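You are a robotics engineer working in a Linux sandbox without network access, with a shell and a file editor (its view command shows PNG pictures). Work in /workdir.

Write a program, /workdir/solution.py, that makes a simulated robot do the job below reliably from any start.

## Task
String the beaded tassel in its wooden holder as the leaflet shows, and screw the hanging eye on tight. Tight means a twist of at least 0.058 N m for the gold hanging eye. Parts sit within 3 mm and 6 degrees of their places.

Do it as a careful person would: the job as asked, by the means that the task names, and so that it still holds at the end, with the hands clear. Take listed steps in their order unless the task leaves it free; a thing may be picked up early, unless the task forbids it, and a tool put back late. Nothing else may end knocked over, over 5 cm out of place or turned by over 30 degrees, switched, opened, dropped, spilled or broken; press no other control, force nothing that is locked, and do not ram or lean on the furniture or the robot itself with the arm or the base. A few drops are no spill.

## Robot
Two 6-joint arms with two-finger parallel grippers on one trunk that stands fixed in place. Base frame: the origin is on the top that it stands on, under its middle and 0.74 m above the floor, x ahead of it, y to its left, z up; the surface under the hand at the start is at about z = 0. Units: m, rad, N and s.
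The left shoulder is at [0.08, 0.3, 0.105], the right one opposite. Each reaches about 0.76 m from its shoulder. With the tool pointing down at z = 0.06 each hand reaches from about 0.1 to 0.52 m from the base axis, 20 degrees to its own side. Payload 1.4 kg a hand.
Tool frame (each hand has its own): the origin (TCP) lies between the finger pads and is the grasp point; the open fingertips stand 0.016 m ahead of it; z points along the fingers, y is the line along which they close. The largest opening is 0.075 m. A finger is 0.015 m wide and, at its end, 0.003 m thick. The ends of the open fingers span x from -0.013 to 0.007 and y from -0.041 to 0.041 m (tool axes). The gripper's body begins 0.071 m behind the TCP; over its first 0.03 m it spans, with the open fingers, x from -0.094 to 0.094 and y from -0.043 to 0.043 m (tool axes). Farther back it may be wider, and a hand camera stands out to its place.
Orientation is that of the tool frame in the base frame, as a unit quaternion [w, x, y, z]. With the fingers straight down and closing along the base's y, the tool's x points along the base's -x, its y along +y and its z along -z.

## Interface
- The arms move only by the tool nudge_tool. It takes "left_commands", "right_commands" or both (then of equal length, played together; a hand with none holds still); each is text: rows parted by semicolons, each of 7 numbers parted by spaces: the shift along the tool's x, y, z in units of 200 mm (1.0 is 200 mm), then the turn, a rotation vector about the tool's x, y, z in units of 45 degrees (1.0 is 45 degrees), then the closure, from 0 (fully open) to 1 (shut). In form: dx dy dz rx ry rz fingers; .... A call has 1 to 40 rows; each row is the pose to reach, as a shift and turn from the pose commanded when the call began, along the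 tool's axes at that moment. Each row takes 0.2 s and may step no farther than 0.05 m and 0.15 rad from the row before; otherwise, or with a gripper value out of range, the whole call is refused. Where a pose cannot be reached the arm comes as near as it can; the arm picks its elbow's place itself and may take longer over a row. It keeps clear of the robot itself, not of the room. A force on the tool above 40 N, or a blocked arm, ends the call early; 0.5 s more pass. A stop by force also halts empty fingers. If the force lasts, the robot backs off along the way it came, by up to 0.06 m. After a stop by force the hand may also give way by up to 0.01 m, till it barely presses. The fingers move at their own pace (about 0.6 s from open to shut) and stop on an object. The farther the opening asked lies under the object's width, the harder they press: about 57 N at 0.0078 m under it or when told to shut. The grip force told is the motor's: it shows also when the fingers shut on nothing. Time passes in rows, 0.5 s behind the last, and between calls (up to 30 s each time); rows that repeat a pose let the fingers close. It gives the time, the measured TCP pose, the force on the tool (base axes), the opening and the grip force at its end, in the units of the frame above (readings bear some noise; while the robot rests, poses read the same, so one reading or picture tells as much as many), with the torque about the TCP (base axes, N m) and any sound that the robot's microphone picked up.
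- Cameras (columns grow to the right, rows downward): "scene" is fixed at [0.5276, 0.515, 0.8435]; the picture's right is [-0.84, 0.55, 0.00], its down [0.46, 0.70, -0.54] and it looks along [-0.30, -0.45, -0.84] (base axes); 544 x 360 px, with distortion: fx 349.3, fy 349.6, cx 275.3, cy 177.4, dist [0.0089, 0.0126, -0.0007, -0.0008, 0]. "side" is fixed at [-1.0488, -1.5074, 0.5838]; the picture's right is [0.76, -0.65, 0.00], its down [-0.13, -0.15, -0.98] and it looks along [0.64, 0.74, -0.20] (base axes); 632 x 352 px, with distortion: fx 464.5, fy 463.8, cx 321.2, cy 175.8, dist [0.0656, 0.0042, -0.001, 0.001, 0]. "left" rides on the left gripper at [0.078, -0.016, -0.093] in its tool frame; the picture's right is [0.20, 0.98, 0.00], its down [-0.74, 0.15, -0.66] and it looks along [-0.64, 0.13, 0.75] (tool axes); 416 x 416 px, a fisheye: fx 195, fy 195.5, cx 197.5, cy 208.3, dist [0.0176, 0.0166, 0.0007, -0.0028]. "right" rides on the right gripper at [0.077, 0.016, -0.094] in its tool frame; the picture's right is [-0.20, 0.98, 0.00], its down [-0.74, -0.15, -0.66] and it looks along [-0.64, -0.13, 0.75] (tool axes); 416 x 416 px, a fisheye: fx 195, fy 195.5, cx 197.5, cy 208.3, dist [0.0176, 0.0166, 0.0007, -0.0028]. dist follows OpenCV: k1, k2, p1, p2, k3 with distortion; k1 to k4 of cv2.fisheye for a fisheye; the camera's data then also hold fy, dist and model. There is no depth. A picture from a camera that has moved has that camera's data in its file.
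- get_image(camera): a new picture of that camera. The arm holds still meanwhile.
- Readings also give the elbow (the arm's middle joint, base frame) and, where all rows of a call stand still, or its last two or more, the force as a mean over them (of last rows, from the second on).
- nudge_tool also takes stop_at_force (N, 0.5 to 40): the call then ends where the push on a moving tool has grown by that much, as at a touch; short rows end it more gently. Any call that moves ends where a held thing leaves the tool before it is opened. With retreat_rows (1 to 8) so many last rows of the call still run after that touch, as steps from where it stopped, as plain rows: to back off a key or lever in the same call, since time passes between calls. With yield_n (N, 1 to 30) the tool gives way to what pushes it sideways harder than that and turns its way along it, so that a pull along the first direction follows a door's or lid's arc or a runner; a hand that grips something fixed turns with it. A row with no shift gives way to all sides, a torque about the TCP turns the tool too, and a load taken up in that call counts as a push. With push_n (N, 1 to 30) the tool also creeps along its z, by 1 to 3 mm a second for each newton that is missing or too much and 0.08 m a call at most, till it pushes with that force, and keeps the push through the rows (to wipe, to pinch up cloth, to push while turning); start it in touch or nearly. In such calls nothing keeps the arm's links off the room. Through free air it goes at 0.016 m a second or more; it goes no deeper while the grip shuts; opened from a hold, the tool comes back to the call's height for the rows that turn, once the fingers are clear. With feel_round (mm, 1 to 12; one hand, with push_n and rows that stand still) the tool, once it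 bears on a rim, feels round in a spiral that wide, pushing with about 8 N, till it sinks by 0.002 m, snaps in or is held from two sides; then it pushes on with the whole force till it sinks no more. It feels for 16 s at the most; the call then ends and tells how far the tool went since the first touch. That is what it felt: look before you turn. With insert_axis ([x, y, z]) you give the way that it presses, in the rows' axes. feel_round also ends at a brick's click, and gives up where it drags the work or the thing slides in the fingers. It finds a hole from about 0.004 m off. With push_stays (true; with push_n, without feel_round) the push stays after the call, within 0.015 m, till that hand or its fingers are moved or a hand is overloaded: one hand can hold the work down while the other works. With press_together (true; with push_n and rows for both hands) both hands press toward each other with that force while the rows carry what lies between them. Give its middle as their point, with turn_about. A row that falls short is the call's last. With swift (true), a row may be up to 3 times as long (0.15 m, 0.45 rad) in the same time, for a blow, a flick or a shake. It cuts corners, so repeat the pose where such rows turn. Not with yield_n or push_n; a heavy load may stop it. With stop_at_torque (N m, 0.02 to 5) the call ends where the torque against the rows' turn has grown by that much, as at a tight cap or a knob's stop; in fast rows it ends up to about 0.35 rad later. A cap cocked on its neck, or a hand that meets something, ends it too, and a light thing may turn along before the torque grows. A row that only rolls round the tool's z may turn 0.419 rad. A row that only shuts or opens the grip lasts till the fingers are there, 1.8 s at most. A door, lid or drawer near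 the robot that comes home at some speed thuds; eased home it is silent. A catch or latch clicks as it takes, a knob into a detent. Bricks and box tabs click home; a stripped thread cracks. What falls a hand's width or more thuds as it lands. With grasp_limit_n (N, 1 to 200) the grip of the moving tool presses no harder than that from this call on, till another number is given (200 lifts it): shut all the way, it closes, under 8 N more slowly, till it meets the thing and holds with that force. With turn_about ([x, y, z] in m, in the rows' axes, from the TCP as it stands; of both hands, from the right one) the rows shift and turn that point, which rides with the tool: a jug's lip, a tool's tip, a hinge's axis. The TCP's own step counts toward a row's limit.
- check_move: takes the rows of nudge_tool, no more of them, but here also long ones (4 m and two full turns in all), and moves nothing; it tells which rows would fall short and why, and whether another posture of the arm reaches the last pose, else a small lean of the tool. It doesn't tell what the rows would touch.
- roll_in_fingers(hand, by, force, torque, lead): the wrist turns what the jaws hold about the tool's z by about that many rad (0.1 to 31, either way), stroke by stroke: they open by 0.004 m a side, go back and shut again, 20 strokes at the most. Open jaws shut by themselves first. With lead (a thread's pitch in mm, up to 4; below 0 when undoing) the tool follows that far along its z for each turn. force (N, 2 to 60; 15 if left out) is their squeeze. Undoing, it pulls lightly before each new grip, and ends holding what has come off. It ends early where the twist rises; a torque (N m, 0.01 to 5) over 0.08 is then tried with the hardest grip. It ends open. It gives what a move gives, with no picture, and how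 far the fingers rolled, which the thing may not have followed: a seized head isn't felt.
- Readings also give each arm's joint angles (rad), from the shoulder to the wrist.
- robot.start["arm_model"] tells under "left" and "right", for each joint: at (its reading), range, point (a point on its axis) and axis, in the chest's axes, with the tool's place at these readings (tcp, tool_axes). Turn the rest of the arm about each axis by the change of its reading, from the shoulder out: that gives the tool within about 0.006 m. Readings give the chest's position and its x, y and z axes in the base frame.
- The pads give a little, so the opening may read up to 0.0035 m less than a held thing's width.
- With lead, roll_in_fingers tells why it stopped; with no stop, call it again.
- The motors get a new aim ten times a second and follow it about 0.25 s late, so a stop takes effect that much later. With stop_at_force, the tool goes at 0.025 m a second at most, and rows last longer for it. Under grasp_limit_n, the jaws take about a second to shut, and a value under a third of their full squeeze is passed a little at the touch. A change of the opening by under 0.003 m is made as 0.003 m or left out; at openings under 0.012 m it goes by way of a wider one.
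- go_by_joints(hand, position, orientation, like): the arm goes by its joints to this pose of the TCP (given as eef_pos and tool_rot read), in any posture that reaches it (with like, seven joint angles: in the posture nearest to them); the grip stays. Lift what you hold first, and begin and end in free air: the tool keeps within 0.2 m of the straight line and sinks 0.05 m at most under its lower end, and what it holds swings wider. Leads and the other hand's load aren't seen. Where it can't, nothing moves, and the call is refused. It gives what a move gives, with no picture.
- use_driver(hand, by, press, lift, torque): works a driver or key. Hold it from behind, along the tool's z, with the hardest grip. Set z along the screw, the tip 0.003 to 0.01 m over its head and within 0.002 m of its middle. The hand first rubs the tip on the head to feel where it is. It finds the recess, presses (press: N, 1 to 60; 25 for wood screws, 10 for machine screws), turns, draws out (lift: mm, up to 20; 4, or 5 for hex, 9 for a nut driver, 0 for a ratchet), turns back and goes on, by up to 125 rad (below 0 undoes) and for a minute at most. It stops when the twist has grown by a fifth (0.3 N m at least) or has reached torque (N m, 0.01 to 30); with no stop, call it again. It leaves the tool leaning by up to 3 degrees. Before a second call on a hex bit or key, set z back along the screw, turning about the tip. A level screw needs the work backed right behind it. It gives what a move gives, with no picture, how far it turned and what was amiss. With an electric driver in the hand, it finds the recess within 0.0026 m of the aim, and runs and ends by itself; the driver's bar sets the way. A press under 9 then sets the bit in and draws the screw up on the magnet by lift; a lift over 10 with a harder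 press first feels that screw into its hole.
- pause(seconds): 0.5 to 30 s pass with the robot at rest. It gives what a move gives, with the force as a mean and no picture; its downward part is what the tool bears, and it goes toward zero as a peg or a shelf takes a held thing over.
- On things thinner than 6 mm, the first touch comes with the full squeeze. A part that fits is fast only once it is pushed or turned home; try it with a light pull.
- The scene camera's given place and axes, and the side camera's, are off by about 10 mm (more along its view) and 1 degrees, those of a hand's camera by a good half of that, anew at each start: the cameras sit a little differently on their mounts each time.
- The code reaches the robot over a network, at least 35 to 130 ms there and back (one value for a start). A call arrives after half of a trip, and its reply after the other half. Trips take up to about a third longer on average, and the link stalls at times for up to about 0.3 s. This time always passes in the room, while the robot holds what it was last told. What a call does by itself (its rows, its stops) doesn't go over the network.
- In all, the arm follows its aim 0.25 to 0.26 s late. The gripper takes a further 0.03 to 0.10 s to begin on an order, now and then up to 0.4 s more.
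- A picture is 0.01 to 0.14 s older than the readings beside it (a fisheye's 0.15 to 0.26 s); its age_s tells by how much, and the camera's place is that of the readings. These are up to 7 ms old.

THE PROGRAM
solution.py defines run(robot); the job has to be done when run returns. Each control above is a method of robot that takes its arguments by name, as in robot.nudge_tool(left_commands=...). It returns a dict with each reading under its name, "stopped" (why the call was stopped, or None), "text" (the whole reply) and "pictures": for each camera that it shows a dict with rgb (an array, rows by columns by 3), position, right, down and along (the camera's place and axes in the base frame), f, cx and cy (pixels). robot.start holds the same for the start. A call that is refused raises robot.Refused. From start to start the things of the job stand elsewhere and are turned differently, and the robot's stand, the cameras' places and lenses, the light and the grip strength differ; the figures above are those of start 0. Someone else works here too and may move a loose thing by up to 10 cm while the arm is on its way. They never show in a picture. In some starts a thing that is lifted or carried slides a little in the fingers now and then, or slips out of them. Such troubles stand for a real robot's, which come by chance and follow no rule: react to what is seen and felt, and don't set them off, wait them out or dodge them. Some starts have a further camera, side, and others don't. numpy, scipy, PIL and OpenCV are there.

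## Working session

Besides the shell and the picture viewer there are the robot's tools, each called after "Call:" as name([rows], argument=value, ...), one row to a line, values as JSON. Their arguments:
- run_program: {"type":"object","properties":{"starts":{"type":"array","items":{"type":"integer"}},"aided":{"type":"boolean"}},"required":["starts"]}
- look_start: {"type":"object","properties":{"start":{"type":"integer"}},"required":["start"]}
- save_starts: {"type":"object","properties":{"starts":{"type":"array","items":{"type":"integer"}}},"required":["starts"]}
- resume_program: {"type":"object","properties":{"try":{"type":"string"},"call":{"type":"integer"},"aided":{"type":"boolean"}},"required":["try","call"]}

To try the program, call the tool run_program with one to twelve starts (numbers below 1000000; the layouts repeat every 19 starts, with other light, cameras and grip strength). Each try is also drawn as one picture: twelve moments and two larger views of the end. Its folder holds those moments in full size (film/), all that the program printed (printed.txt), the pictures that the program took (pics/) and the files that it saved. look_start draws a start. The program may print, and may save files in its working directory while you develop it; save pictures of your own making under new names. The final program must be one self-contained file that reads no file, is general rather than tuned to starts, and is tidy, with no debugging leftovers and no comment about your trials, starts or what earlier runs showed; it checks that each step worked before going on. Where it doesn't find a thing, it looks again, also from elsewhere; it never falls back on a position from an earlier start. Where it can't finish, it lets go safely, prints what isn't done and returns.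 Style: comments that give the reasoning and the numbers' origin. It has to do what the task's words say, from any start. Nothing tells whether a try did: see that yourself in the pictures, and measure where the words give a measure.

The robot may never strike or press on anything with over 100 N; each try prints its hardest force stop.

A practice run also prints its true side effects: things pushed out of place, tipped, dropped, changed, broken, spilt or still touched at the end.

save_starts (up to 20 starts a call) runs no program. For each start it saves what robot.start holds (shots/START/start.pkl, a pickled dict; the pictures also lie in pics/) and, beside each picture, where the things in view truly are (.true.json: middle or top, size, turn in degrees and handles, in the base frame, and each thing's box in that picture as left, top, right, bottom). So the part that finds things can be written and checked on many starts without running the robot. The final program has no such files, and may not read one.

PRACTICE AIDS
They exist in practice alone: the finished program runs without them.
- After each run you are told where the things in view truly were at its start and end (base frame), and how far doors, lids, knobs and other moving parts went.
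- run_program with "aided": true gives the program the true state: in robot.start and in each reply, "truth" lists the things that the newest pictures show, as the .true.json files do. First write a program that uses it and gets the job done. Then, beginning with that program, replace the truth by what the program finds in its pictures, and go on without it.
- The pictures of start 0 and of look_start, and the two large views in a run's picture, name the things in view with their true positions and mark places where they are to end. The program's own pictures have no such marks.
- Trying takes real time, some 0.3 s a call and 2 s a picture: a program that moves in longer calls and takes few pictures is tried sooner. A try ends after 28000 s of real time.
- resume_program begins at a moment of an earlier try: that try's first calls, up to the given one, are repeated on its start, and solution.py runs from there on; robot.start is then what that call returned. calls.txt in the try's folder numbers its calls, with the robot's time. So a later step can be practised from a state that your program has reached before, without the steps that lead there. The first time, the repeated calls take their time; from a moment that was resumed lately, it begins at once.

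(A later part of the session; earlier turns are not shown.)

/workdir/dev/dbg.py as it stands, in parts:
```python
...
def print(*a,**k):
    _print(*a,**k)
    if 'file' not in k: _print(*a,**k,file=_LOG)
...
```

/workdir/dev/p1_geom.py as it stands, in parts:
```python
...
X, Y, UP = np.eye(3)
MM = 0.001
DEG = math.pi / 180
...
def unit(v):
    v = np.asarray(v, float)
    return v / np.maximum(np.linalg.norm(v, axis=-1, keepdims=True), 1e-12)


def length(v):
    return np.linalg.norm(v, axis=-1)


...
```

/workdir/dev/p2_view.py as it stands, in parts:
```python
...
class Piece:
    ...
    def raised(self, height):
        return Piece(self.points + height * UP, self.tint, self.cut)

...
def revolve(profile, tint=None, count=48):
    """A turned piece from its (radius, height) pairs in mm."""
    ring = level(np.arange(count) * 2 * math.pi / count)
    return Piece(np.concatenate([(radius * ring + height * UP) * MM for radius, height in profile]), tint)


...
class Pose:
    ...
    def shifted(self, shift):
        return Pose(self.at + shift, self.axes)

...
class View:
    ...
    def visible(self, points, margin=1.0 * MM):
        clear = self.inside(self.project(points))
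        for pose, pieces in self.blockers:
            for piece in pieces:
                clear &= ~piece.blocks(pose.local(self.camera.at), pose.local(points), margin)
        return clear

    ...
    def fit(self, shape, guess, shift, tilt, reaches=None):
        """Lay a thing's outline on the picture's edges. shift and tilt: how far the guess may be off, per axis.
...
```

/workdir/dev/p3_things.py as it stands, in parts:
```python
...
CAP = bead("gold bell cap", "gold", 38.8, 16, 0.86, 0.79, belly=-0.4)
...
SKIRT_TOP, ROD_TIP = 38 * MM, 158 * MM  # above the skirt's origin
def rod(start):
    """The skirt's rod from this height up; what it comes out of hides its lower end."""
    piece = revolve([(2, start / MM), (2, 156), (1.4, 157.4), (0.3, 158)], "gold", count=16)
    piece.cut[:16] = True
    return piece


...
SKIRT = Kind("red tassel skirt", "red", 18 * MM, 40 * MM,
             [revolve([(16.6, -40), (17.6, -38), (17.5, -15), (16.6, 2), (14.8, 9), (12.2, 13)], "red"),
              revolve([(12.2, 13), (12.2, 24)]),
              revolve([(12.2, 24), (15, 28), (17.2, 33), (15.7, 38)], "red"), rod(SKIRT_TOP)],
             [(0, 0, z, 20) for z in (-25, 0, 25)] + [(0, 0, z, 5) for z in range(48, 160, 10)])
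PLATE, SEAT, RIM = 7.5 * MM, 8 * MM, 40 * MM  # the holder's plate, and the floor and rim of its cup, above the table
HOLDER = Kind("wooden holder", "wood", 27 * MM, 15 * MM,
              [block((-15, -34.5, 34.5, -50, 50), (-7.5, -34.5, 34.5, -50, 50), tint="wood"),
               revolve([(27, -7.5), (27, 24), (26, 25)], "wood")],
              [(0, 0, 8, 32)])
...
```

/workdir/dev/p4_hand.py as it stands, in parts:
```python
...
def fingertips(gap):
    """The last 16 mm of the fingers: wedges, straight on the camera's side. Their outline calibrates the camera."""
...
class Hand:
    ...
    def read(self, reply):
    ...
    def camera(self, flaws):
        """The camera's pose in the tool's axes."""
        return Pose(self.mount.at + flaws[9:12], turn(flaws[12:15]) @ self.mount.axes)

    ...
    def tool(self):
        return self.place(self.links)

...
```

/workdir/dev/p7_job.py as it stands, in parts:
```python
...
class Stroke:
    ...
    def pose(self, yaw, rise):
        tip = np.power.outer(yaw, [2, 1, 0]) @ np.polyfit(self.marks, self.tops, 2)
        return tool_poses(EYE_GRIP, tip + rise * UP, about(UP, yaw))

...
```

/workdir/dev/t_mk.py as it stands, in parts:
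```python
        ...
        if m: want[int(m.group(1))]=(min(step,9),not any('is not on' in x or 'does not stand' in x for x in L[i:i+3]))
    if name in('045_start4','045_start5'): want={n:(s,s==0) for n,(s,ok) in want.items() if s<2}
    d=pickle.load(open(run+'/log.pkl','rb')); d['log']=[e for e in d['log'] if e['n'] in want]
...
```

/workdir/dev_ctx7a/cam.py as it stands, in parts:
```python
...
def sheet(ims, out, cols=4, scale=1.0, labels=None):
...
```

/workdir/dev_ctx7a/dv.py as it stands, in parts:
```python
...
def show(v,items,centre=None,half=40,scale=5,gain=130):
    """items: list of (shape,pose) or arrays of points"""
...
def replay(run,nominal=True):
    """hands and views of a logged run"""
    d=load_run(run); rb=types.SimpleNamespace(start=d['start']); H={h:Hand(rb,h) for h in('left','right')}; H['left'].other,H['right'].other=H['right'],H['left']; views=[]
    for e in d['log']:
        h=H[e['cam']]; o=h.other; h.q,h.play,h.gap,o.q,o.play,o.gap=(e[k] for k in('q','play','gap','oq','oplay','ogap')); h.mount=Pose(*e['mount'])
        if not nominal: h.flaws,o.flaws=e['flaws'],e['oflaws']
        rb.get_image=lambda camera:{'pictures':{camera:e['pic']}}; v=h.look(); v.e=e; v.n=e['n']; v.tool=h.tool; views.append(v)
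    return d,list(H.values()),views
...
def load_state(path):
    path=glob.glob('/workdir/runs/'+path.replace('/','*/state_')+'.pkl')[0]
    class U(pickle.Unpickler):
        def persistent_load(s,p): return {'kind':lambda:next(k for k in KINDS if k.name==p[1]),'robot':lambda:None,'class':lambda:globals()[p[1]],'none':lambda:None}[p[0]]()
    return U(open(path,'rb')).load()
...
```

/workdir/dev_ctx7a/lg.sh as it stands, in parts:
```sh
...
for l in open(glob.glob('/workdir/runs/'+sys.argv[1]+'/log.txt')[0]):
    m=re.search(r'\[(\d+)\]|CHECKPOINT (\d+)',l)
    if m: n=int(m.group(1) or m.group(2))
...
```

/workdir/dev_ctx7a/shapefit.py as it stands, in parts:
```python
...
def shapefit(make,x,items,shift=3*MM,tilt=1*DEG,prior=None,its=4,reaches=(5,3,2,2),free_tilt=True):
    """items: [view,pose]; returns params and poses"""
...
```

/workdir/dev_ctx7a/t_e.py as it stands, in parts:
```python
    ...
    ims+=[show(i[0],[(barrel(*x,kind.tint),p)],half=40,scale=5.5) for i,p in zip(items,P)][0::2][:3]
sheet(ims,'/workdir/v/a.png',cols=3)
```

```bash
cd /workdir; ls runs/045_start6 | head -30; grep -n "cap\|Setback" runs/045_start6/log.txt | head -60 | cut -c1-220
```

```text
calls.txt
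film
film.png
log.pkl
log.txt
pics
printed.txt
solution.py
state_0.pkl
state_30.pkl
state_68.pkl
24:gold bell cap left cost 0.22 heading -70 lean 25 [90.3  71.09  8.  ]   
27:TESTDROP gold bell cap f 0.35 [197.28  50.04 155.99]
30:Setback: the gold bell cap slipped out of the left hand
32:gold bell cap left cost 0.23 heading -70 lean -15 [146.19  72.4    8.  ]  ? 
34:gold bell cap right cost 0.42 heading 127 lean 0 [142.07  79.29  19.4 ] lying  
36:gold bell cap left cost 0.04 heading -65 lean -10 [147.04  70.97  19.4 ] lying  
38:gold bell cap right cost 0.45 heading 134 lean 0 [142.22  78.5   19.4 ] lying  
40:gold bell cap left cost 0.08 heading -56 lean -10 [147.55  71.38  19.4 ] lying  
42:gold bell cap right cost 0.43 heading 142 lean -5 [142.76  78.97  19.4 ] lying  
44:gold bell cap left cost 0.11 heading -51 lean -10 [147.16  72.27  19.4 ] lying  
46:gold bell cap right cost 0.47 heading 148 lean -5 [142.47  78.42  19.4 ] lying  
48:Setback: the gold bell cap could not be taken
50:gold bell cap left cost 0.16 heading -42 lean -10 [146.82  72.59  19.4 ] lying  
52:gold bell cap right cost 0.43 heading 153 lean -10 [142.21  77.27  19.4 ] lying  
54:gold bell cap left cost 0.16 heading -41 lean -10 [147.52  72.95  19.4 ] lying  
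56:gold bell cap right cost 0.45 heading 156 lean -10 [142.91  76.26  19.4 ] lying  
58:gold bell cap left cost 0.17 heading -40 lean -10 [147.74  73.33  19.4 ] lying  
60:gold bell cap right cost 0.44 heading 156 lean -10 [143.15  75.95  19.4 ] lying  
62:gold bell cap left cost 0.17 heading -40 lean -10 [147.31  73.46  19.4 ] lying  
64:gold bell cap right cost 0.44 heading 155 lean -10 [142.67  76.28  19.4 ] lying  
66:Setback: the gold bell cap could not be taken
68:gold bell cap left cost 0.18 heading -37 lean -10 [146.88  73.48  19.4 ] lying  
70:gold bell cap right cost 0.47 heading 161 lean -10 [143.96  75.44  19.4 ] lying  
72:gold bell cap left cost 0.19 heading -37 lean -10 [147.78  73.97  19.4 ] lying  
74:gold bell cap right cost 0.43 heading 154 lean -10 [142.86  76.58  19.4 ] lying  
76:gold bell cap left cost 0.16 heading -43 lean -10 [147.85  73.22  19.4 ] lying  
78:gold bell cap right cost 0.42 heading 151 lean -10 [143.49  75.86  19.4 ] lying  
80:gold bell cap left cost 0.15 heading -44 lean -10 [147.54  73.36  19.4 ] lying  
82:gold bell cap right cost 0.41 heading 150 lean -10 [143.37  76.02  19.4 ] lying  
84:Setback: the gold bell cap could not be taken
86:gold bell cap left cost 0.14 heading -47 lean -10 [146.88  73.63  19.4 ] lying  
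88:gold bell cap right cost 0.40 heading 147 lean -10 [144.59  75.94  19.4 ] lying  
90:gold bell cap left cost 0.14 heading -48 lean -10 [147.4   73.23  19.4 ] lying  
92:gold bell cap right cost 0.41 heading 148 lean -10 [145.5   75.69  19.4 ] lying  
94:gold bell cap left cost 0.14 heading -49 lean -10 [147.13  73.41  19.4 ] lying  
96:gold bell cap right cost 0.40 heading 147 lean -10 [145.3   76.17  19.4 ] lying  
98:gold bell cap left cost 0.15 heading -47 lean -10 [147.68  73.32  19.4 ] lying  
100:gold bell cap right cost 0.42 heading 149 lean -10 [145.76  75.26  19.4 ] lying  
102:Setback: the gold bell cap could not be taken
104:gold bell cap left cost 0.14 heading -48 lean -10 [146.84  73.81  19.4 ] lying  
106:gold bell cap right cost 0.41 heading 148 lean -10 [146.13  74.47  19.4 ] lying  
108:gold bell cap left cost 0.15 heading -48 lean -10 [147.42  73.41  19.4 ] lying  
110:gold bell cap right cost 0.42 heading 148 lean -10 [145.43  73.67  19.4 ] lying  
112:gold bell cap left cost 0.15 heading -47 lean -10 [147.7  73.1  19.4] lying  
114:gold bell cap right cost 0.42 heading 148 lean -10 [146.37  75.    19.4 ] lying  
116:gold bell cap left cost 0.15 heading -48 lean -10 [147.88  73.55  19.4 ] lying  
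118:gold bell cap right cost 0.41 heading 147 lean -10 [146.94  75.03  19.4 ] lying  
120:Setback: the gold bell cap could not be taken
122:gold bell cap left cost 0.15 heading -47 lean -10 [147.27  73.59  19.4 ] lying  
124:gold bell cap right cost 0.40 heading 144 lean -10 [146.99  74.91  19.4 ] lying  
126:gold bell cap left cost 0.13 heading -51 lean -10 [147.78  72.6   19.4 ] lying  
128:gold bell cap right cost 0.41 heading 146 lean -10 [146.75  74.56  19.4 ] lying  
130:gold bell cap left cost 0.15 heading -48 lean -10 [148.24  73.32  19.4 ] lying  
132:gold bell cap right cost 0.41 heading 146 lean -10 [147.56  73.99  19.4 ] lying  
134:gold bell cap left cost 0.14 heading -49 lean -10 [148.31  73.23  19.4 ] lying  
136:gold bell cap right cost 0.41 heading 145 lean -10 [147.22  73.89  19.4 ] lying  
138:Setback: the gold bell cap could not be taken
140:gold bell cap left cost 0.14 heading -51 lean -10 [147.88  73.37  19.4 ] lying  
142:gold bell cap right cost 0.42 heading 147 lean -10 [147.46  74.53  19.4 ] lying  
144:gold bell cap left cost 0.15 heading -49 lean -10 [148.36  73.11  19.4 ] lying  
```

```bash
cd /workdir; for s in 0 1 2 3 4 5 6 7 8 9; do echo == $s; grep -A2 "TESTDROP gold bell" runs/045_start$s/log.txt | cut -c1-250; grep "examined" runs/045_start$s/log.txt | head -3 | cut -c1-200; done; sed -n 27,40p runs/045_start6/log.txt | cut -c1-200
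```

```text
== 0
TESTDROP gold bell cap f 0.28 [ 264.55 -129.22  143.92]
TESTLAND [([0.243, -0.168, 0.008], 0)] holder [317.82  54.21]
Setback: the gold bell cap slipped out of the left hand
  examined upright [ 241.82 -164.12    8.  ] 0.9544874410019668 TRUE [0.243, -0.168, 0.008] tilt 0 yaw -27.0
  examined lying -103 [ 279.24 -316.41   14.1 ] 0.9261990078313578 TRUE [0.281, -0.32, 0.013] tilt 94 yaw -11.0
  examined lying 37 [327.16 379.49  11.6 ] 0.9517297045191508 TRUE [0.267, 0.219, 0.054] tilt 0 yaw -179.0
== 1
TESTDROP gold bell cap f 0.93 [318.72 161.31 240.67]
   [87] STOP stopped in row 8 (left hand): the held thing left the tool; the commanded pose is now the measured one
TESTLAND [([0.449, 0.213, 0.008], 0)] holder [315.42 150.19]
  examined upright [446.68 213.4    8.  ] 0.9228254553244966 TRUE [0.449, 0.213, 0.008] tilt 0 yaw -84.0
  examined upright [276.27 -35.27  12.  ] 0.914351162762739 TRUE [0.28, -0.032, 0.017] tilt 49 yaw 87.0
  examined upright [406.22 308.23  12.  ] 0.948014493720994 TRUE [0.409, 0.311, 0.012] tilt 0 yaw 97.0
== 2
TESTDROP gold bell cap f 0.41 [315.1   41.15 206.45]
   [110] heard: thud
TESTLAND [([0.357, 0.019, 0.053], 0)] holder [255.03  -0.89]
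  examined upright [269.13  88.72  10.5 ] 0.9520055011183983 TRUE [0.196, 0.201, 0.011] tilt 0 yaw 154.0
  examined upright [161.6  13.5   4.5] 0.9612408823617404 TRUE [0.167, -0.007, 0.005] tilt 0 yaw -70.0
  examined lying -114 [417.84 161.9    9.7 ] 0.751363195355752 TRUE [0.419, 0.229, 0.008] tilt 0 yaw 168.0
== 3
  examined upright [ 400.42 -275.78    4.5 ] 0.9082019735181597 TRUE [0.402, -0.273, 0.005] tilt 0 yaw 131.0
  examined upright [387.75 230.74   7.5 ] 0.6969069928853979 TRUE [0.385, 0.234, 0.008] tilt 0 yaw 92.0
  examined lying -41 [426.94 -53.61   9.3 ] 0.8811835113749757 TRUE [0.434, -0.055, 0.009] tilt 90 yaw -130.0
== 4
TESTDROP gold bell cap f 0.87 [333.02   5.01 241.78]
   [113] heard: thud, thud
TESTLAND [([0.426, 0.015, 0.008], 180)] holder [328.81  -2.83]
  examined upright [239.18  20.58  12.  ] 0.9630523476430297 TRUE [0.15, -0.049, 0.012] tilt 0 yaw 171.0
  examined upright [238.76  19.96  12.  ] 0.9507648636814485 TRUE [0.15, -0.049, 0.012] tilt 0 yaw 171.0
  examined upright [239.03 -20.25  12.  ] 0.9640307497006222 TRUE [0.15, -0.049, 0.012] tilt 0 yaw 171.0
== 5
TESTDROP gold bell cap f 0.75 [333.8   19.74 246.68]
   [84] heard: thud
TESTLAND [([0.478, 0.06, 0.008], 180)] holder [314.58  47.18]
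  examined upright [279.64 -99.53  12.  ] 0.9477541689916142 TRUE [0.093, -0.154, 0.012] tilt 0 yaw -34.0
  examined upright [358.75 181.09  12.  ] 0.9537714495823824 TRUE [0.093, -0.154, 0.012] tilt 0 yaw -34.0
  examined upright [ 279.85 -100.3    12.  ] 0.9759879471168968 TRUE [0.093, -0.154, 0.012] tilt 0 yaw -34.0
== 6
TESTDROP gold bell cap f 0.35 [197.28  50.04 155.99]
   [87] heard: thud
TESTLAND [([0.087, 0.068, 0.054], 1)] holder [317.72 154.41]
  examined lying 127 [142.07  79.29  19.4 ] 0.8182482631542318 TRUE [0.087, 0.068, 0.054] tilt 1 yaw 175.0
  examined lying -65 [147.04  70.97  19.4 ] 0.9945149607185335 TRUE [0.087, 0.068, 0.054] tilt 1 yaw 175.0
  examined lying 134 [142.22  78.5   19.4 ] 0.8791366698971206 TRUE [0.087, 0.068, 0.054] tilt 1 yaw 175.0
== 7
  examined upright [ 273.7  -200.36   12.  ] 0.9216503125935511 TRUE [0.282, -0.199, 0.012] tilt 0 yaw 105.0
  examined upright [487.01  93.41  10.5 ] 0.8730273481685289 TRUE [0.276, 0.205, 0.011] tilt 0 yaw 73.0
  examined upright [-12.49 110.16   4.5 ] 0.8861595677291568 TRUE [0.08, -0.005, 0.005] tilt 0 yaw 126.0
== 8
TESTDROP gold bell cap f 0.23 [240.83 262.25 103.61]
TESTLAND [([0.252, 0.27, 0.008], 0)] holder [304.27 150.77]
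Setback: the gold bell cap slipped out of the left hand
  examined upright [237.64 269.98   8.  ] 0.966365511201968 TRUE [0.252, 0.27, 0.008] tilt 0 yaw -21.0
  examined upright [317.19 217.68   4.5 ] 0.9098924631730145 TRUE [0.332, 0.216, 0.005] tilt 0 yaw 7.0
  examined lying 9 [427.68  30.1    9.7 ] 0.5758323276319705 TRUE [0.441, 0.03, 0.009] tilt 91 yaw -77.0
== 9
TESTDROP gold bell cap f 0.38 [ 353.92 -109.57  179.08]
   [94] heard: thud
TESTLAND [([0.385, -0.122, 0.008], 0)] holder [271.72 -97.44]
  examined upright [ 390.93 -120.9     8.  ] 0.9857673185707521 TRUE [0.385, -0.122, 0.008] tilt 0 yaw -23.0
  examined upright [244.72   1.87  12.  ] 0.9734614025571824 TRUE [0.242, 0.0, 0.012] tilt 0 yaw -17.0
  examined lying -168 [422.68  -6.71  14.1 ] 0.9894319087425516 TRUE [0.419, -0.013, 0.013] tilt 86 yaw -80.0
TESTDROP gold bell cap f 0.35 [197.28  50.04 155.99]
   [87] heard: thud
TESTLAND [([0.087, 0.068, 0.054], 1)] holder [317.72 154.41]
Setback: the gold bell cap slipped out of the left hand
   at [89]
gold bell cap left cost 0.23 heading -70 lean -15 [146.19  72.4    8.  ]  ? 
  examined lying 127 [142.07  79.29  19.4 ] 0.8182482631542318 TRUE [0.087, 0.068, 0.054] tilt 1 yaw 175.0
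gold bell cap right cost 0.42 heading 127 lean 0 [142.07  79.29  19.4 ] lying  
  examined lying -65 [147.04  70.97  19.4 ] 0.9945149607185335 TRUE [0.087, 0.068, 0.054] tilt 1 yaw 175.0
gold bell cap left cost 0.04 heading -65 lean -10 [147.04  70.97  19.4 ] lying  
  examined lying 134 [142.22  78.5   19.4 ] 0.8791366698971206 TRUE [0.087, 0.068, 0.054] tilt 1 yaw 175.0
gold bell cap right cost 0.45 heading 134 lean 0 [142.22  78.5   19.4 ] lying  
  examined lying -56 [147.55  71.38  19.4 ] 0.9916732521282121 TRUE [0.087, 0.068, 0.054] tilt 1 yaw 175.0
gold bell cap left cost 0.08 heading -56 lean -10 [147.55  71.38  19.4 ] lying  
```

```bash
cd /workdir/dev; cat > t_x.py <<'E'
from dv import *
ims=[]
for run,nn in (('045_start6',4),('045_start5',3),('045_start4',3),('045_start0',3),('045_start7',3)):
    d,H,V=replay(run,False)
    got=[]
    for v in V:
        t=[t for t in v.e['truth'] or [] if t['name']==CAP.name]
        if not t: continue
        c=np.array(t[0]['centre'])
        if c[2]<0.03 and length(c-v.camera.at)<0.19 and v.visible(c[None])[0]:
            got.append((v,t[0]))
    print(run,[(v.n,t['tilt'],t['centre']) for v,t in got[:6]])
    for v,t in got[:nn]:
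        im=show(v,[],centre=t['centre'],half=50,scale=3); cv2.putText(im,'%s %d t%s'%(run[-1],v.n,t['tilt']),(2,14),0,0.5,(255,255,0)); ims.append(im)
sheet(ims,'/workdir/v/a.png',4)
E
PYTHONPATH=.:$PYTHONPATH python3 t_x.py
```

```text
045_start6 [(77, 0, [0.088, 0.069, 0.008])]
045_start5 [(74, 0, [0.371, -0.137, 0.008])]
045_start4 [(54, 0, [0.254, 0.146, 0.008]), (60, 0, [0.254, 0.146, 0.008]), (66, 0, [0.254, 0.146, 0.008]), (72, 0, [0.254, 0.146, 0.008]), (78, 0, [0.254, 0.146, 0.008]), (85, 0, [0.254, 0.146, 0.008])]
045_start0 [(82, 0, [0.211, -0.203, 0.008]), (109, 0, [0.243, -0.168, 0.008]), (115, 0, [0.243, -0.168, 0.008])]
045_start7 [(75, 0, [0.315, -0.356, 0.008])]
```

```bash
cd /workdir/dev; cat > t_x.py <<'E'
from dv import *
ims=[]
for run,c,lo in (('045_start6',[.147,.073,.008],89),('045_start5',[.478,.06,.008],84),('045_start4',[.426,.015,.008],113),('045_start0',[.243,-.168,.008],100),('045_start9',[.385,-.122,.008],94)):
    d,H,V=replay(run,False); c=np.array(c)
    got=[v for v in V if v.n>=lo and v.n<lo+400 and v.visible(c[None])[0]]
    got=sorted(got,key=lambda v:length(c-v.camera.at))[:3]
    print(run,[(v.n,round(length(c-v.camera.at),3)) for v in got])
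    for v in got:
        h=int(8/length(c-v.camera.at)); im=show(v,[],centre=c,half=h,scale=4); im=cv2.resize(im,(300,300),interpolation=cv2.INTER_CUBIC); cv2.putText(im,'%s %d'%(run[-1],v.n),(2,14),0,0.5,(255,255,0)); ims.append(im)
sheet(ims,'/workdir/v/a.png',5)
E
PYTHONPATH=.:$PYTHONPATH python3 t_x.py
```

```text
045_start6 [(130, np.float64(0.185)), (121, np.float64(0.186)), (148, np.float64(0.187))]
045_start5 [(331, np.float64(0.233)), (325, np.float64(0.29)), (344, np.float64(0.29))]
045_start4 [(376, np.float64(0.239)), (255, np.float64(0.242)), (495, np.float64(0.256))]
045_start0 [(216, np.float64(0.137)), (209, np.float64(0.143)), (115, np.float64(0.15))]
045_start9 [(148, np.float64(0.145)), (141, np.float64(0.146)), (374, np.float64(0.162))]
```

View /workdir/v/a.png

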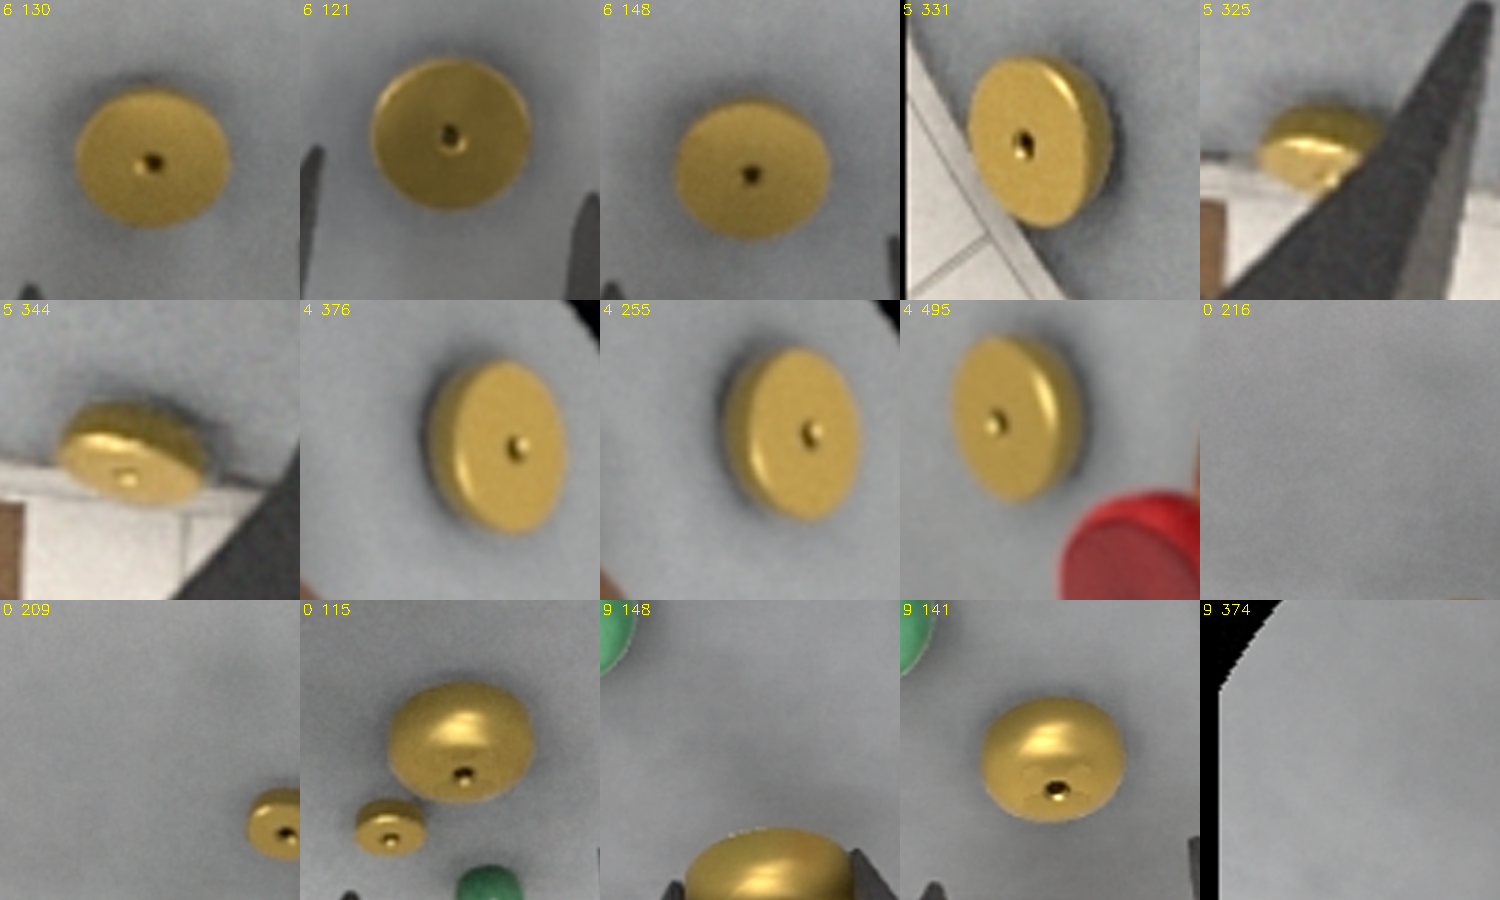

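```bash
cd /workdir/dev; cat > t_x.py <<'E'
from dv import *
import re
ims=[]
for run in ('042_start0','042_start7','042_start9','042_start20'):
    d,H,V=replay(run,False); V={v.n:v for v in V}
    L=open(f'/workdir/runs/{run}/log.txt').read()
    ns=[int(m.group(1)) for m in re.finditer(r'inspect \[(\d+)\] . gold_bell',L)]
    t=[t for t in d['start']['truth'] if t['name']==HOLDER.name][0]['centre']
    print(run,ns)
    for n in ns[:2]:
        v=V[n]; sk=Pose(np.array([t[0],t[1],SEAT+SKIRT.height]))
        f=v.fit([SKIRT.shape[2],rod(SKIRT_TOP+16*MM)]+[p.raised(SKIRT_TOP+8*MM) for p in CAP.shape],sk,8*MM,1.5*DEG)
        p=f.pose.shifted((SKIRT_TOP+8*MM)*UP); h=int(8/length(p.at-v.camera.at))
        print(n,f.support,length(p.at-v.camera.at),unit(p.at-v.camera.at))
        im=show(v,[(CAP.shape,p)],half=h,scale=6); im=cv2.resize(im,(380,380),interpolation=cv2.INTER_AREA); ims.append(im)
sheet(ims,'/workdir/v/a.png',4)
E
PYTHONPATH=.:$PYTHONPATH python3 t_x.py
```

```text
Traceback (most recent call last):
  File "/workdir/dev/t_x.py", line 8, in <module>
    t=[t for t in d['start']['truth'] if t['name']==HOLDER.name][0]['centre']
      ~~~~~~~~~~~~~~~~~~~~~~~~~~~~~~~~~~~~~~~~~~~~~~~~~~~~~~~~~~^^^
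IndexError: list index out of range
```

View /workdir/v/a.png

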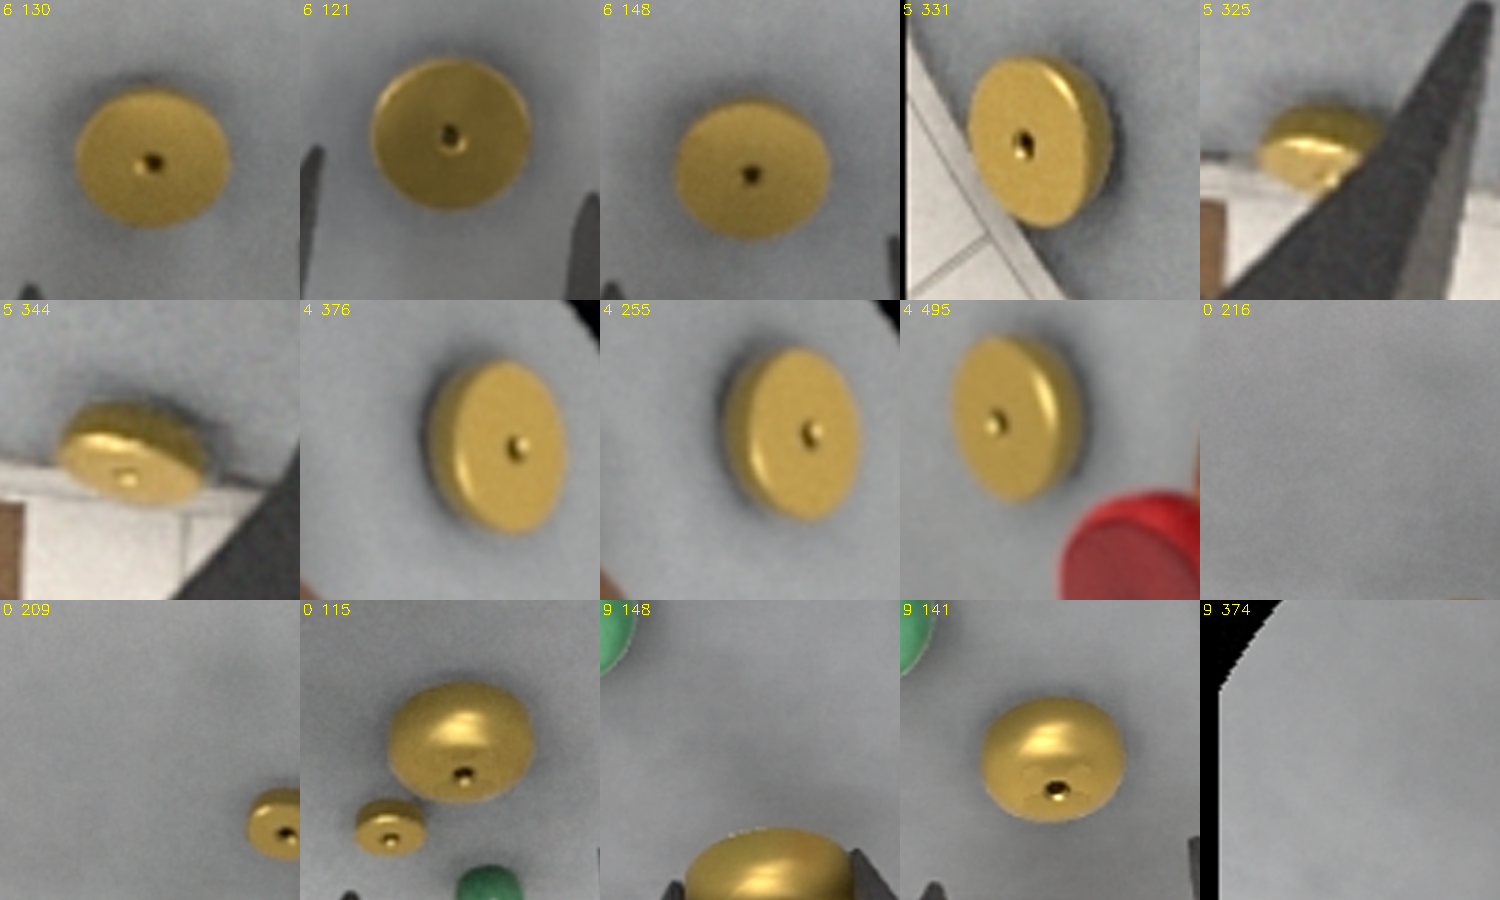

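```bash
cd /workdir/dev; cat > t_x.py <<'E'
from dv import *
import re
ims=[]
for run in ('045_start0','045_start3','045_start7','045_start9'):
    d,H,V=replay(run,False); V={v.n:v for v in V}
    L=open(f'/workdir/runs/{run}/log.txt').read()
    ns=[int(m.group(1)) for m in re.finditer(r'inspect \[(\d+)\] . gold_bell',L)]
    cp=[int(m.group(1)) for m in re.finditer(r'CHECKPOINT (\d+)',L)]
    sk=load_state(f'{run}/{cp[3]}').skirt
    print(run,ns)
    for n in ns[:2]:
        v=V[n]
        f=v.fit([SKIRT.shape[2],rod(SKIRT_TOP+16*MM)]+[p.raised(SKIRT_TOP+8*MM) for p in CAP.shape],sk,8*MM,1.5*DEG)
        p=f.pose.shifted((SKIRT_TOP+8*MM)*UP); h=int(8/length(p.at-v.camera.at))
        print(n,f.support,length(p.at-v.camera.at),unit(p.at-v.camera.at))
        im=show(v,[(CAP.shape,p)],half=h,scale=6); im=cv2.resize(im,(380,380),interpolation=cv2.INTER_AREA); ims.append(im)
sheet(ims,'/workdir/v/a.png',4)
E
PYTHONPATH=.:$PYTHONPATH python3 t_x.py
```

```text
045_start0 [147, 148]
147 0.837037037037037 0.2317871103665129 [ 0.65 -0.6  -0.46]
148 0.8881118881118881 0.2115523606816511 [ 0.52  0.49 -0.7 ]
045_start3 [133, 134]
133 0.9421487603305785 0.2586348160802842 [ 0.54 -0.71 -0.46]
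134 0.9338235294117647 0.22027639264707546 [ 0.6   0.4  -0.69]
045_start7 [103, 104]
103 0.905511811023622 0.24738719045661312 [ 0.66 -0.6  -0.44]
104 0.8484848484848485 0.21692012971469612 [ 0.38  0.54 -0.75]
045_start9 [174, 175]
174 0.9069767441860465 0.24577902704566854 [ 0.58 -0.68 -0.45]
175 0.9565217391304348 0.21310861340733392 [ 0.56  0.41 -0.72]
```

View /workdir/v/a.png

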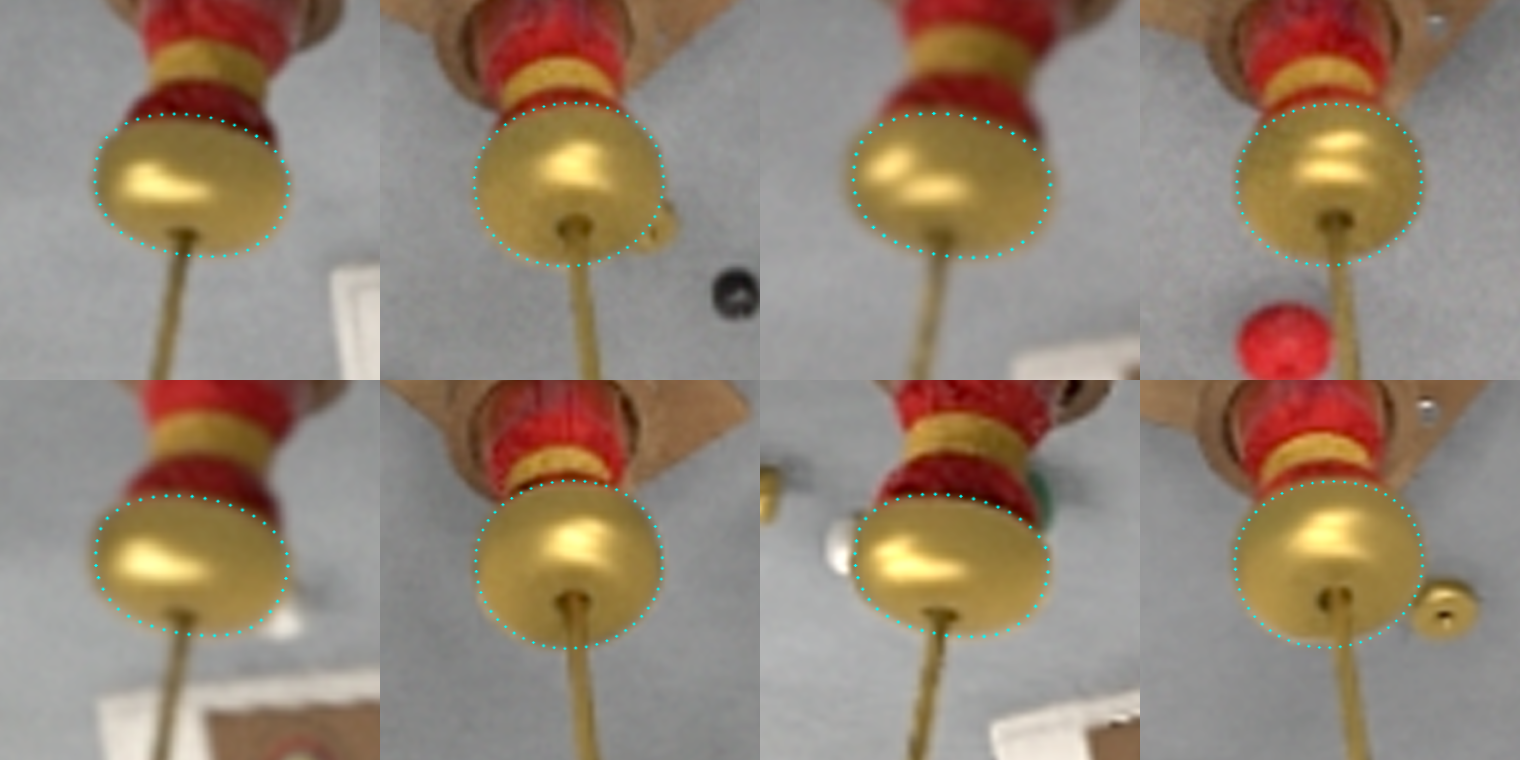

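```bash
cd /workdir/dev; cat > t_x.py <<'E'
from dv import *
import re
ims=[]; items=[]
for run in ('045_start0','045_start3','045_start7','045_start9'):
    d,H,V=replay(run,False); V={v.n:v for v in V}
    L=open(f'/workdir/runs/{run}/log.txt').read()
    n1=[int(m.group(1)) for m in re.finditer(r'inspect \[(\d+)\] . gold_bell',L)][0]
    ms=[m for m in re.finditer(r'fingers .*?\[(\d+)\] . load \S+ \[(.*?)\]',L) if n1-30<int(m.group(1))<n1]
    for m in ms[:2]:
        v=V[int(m.group(1))]; tool=v.blockers[1][0]; p=Pose(tool(np.array(m.group(2).split(),float)*MM))
        f=v.fit(CAP.shape,p,4*MM,1.5*DEG); p=f.pose; h=int(6/length(p.at-v.camera.at))
        print(v.n,f.support,length(p.at-v.camera.at),unit(p.at-v.camera.at))
        im=show(v,[(CAP.shape,p)],half=h,scale=6); im=cv2.resize(im,(380,380),interpolation=cv2.INTER_AREA); ims.append(im)
sheet(ims,'/workdir/v/a.png',4)
E
PYTHONPATH=.:$PYTHONPATH python3 t_x.py
```

```text
134 0.5483870967741935 0.21187120739435736 [ 0.74 -0.66  0.13]
140 0.5806451612903226 0.21325720957915167 [ 0.74 -0.67  0.09]
116 0.7272727272727273 0.2289730575283131 [ 0.62 -0.78  0.12]
123 0.6666666666666666 0.22938394879426055 [ 0.6  -0.79  0.07]
92 0.5757575757575758 0.22364946672341915 [ 0.74 -0.66  0.13]
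96 0.696969696969697 0.22249560753632863 [ 0.74 -0.67  0.1 ]
158 0.6774193548387096 0.22558835542389374 [ 0.66 -0.74  0.12]
162 0.6666666666666666 0.22401142653158668 [ 0.65 -0.75  0.09]
```

View /workdir/v/a.png

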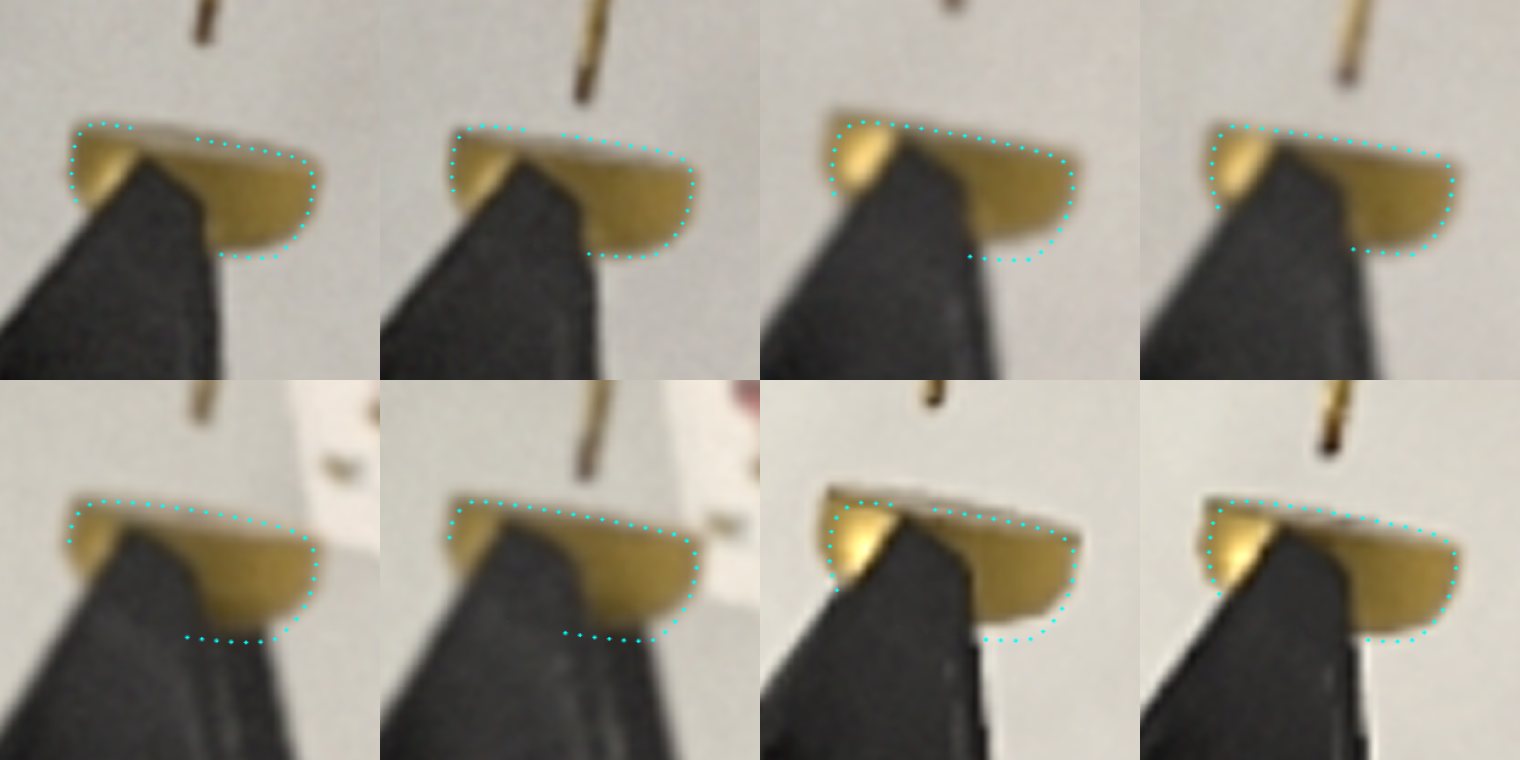

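```bash
cd /workdir/dev; cat > t_x.py <<'E'
from shapefit import *
import re
items=[]
INV=np.diag([1.,-1,-1])
for run in ('045_start0','045_start3','045_start7','045_start9','045_start8','045_start1'):
    d,H,V=replay(run,False); V={v.n:v for v in V}
    L=open(f'/workdir/runs/{run}/log.txt').read()
    ns=[int(m.group(1)) for m in re.finditer(r'inspect \[(\d+)\] . gold_bell',L)]; n1=ns[0]
    ms=[m for m in re.finditer(r'fingers .*?\[(\d+)\] . load \S+ \[(.*?)\]',L) if n1-30<int(m.group(1))<n1]
    for m in ms[:2]:
        v=V[int(m.group(1))]; own,(tool,pieces)=v.blockers; v.blockers=[own]
        gap=v.e['ogap']; tool=v.fit(fingertips(gap),tool,3.5*MM,1*DEG).pose; v.blockers.append((tool,pieces))
        p=Pose(tool(np.array(m.group(2).split(),float)*MM))
        items.append((v,v.fit(CAP.shape,p,4*MM,1.5*DEG).pose))
nside=len(items)
def make(x):
    R,top,p,h=x; s=np.sin(np.linspace(0,1,9)*math.pi/2)
    return [revolve(zip(R*(1-(1-top)*s**p),h*s-8),'gold')]
x,poses=shapefit(make,[19.7,0.5,3,16],items,prior=[0.3,0.3,1.5,0.3],tilt=2*DEG)
def make2(x):
    R,top,p,h=x; a=np.linspace(0,1,9)*math.pi/2
    return [revolve(zip(R*(top+(1-top)*np.cos(a).clip(0)**(2/p)),h*np.sin(a)**(2/p)-8),'gold')]
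x2,poses2=shapefit(make2,[19.7,0.3,2,16],items,prior=[0.3,0.3,1.,0.3],tilt=2*DEG)
ims=[]
for (v,_),p in list(zip(items,poses))[::2]:
    h=int(6/length(p.at-v.camera.at)); f=v.fit(make(x),p,3*MM,2*DEG,(3,2,2)); print(f.support,v.fit(make2(x2),p,3*MM,2*DEG,(3,2,2)).support,f.pose.axes[:2,2]/DEG)
    im=show(v,[(make(x),p)],half=h,scale=6); ims.append(cv2.resize(im,(380,380),interpolation=cv2.INTER_AREA))
sheet(ims,'/workdir/v/a.png',3)
E
PYTHONPATH=.:$PYTHONPATH python3 t_x.py
```

```text
  x [19.64  0.26  4.51 15.84] +- [0.09 0.06 0.19 0.26] mad px 0.16
  x [19.86 -0.14  3.08 15.42] +- [0.09 0.04 0.12 0.15] mad px 0.17
0.9655172413793104 0.9655172413793104 [-3.02  4.89]
1.0 1.0 [-2.71  3.36]
0.8518518518518519 0.8214285714285714 [0.57 2.29]
1.0 1.0 [-2.24  4.37]
0.9642857142857143 0.9642857142857143 [-1.38 -2.8 ]
0.9696969696969697 0.9411764705882353 [-2.51 -3.99]
```

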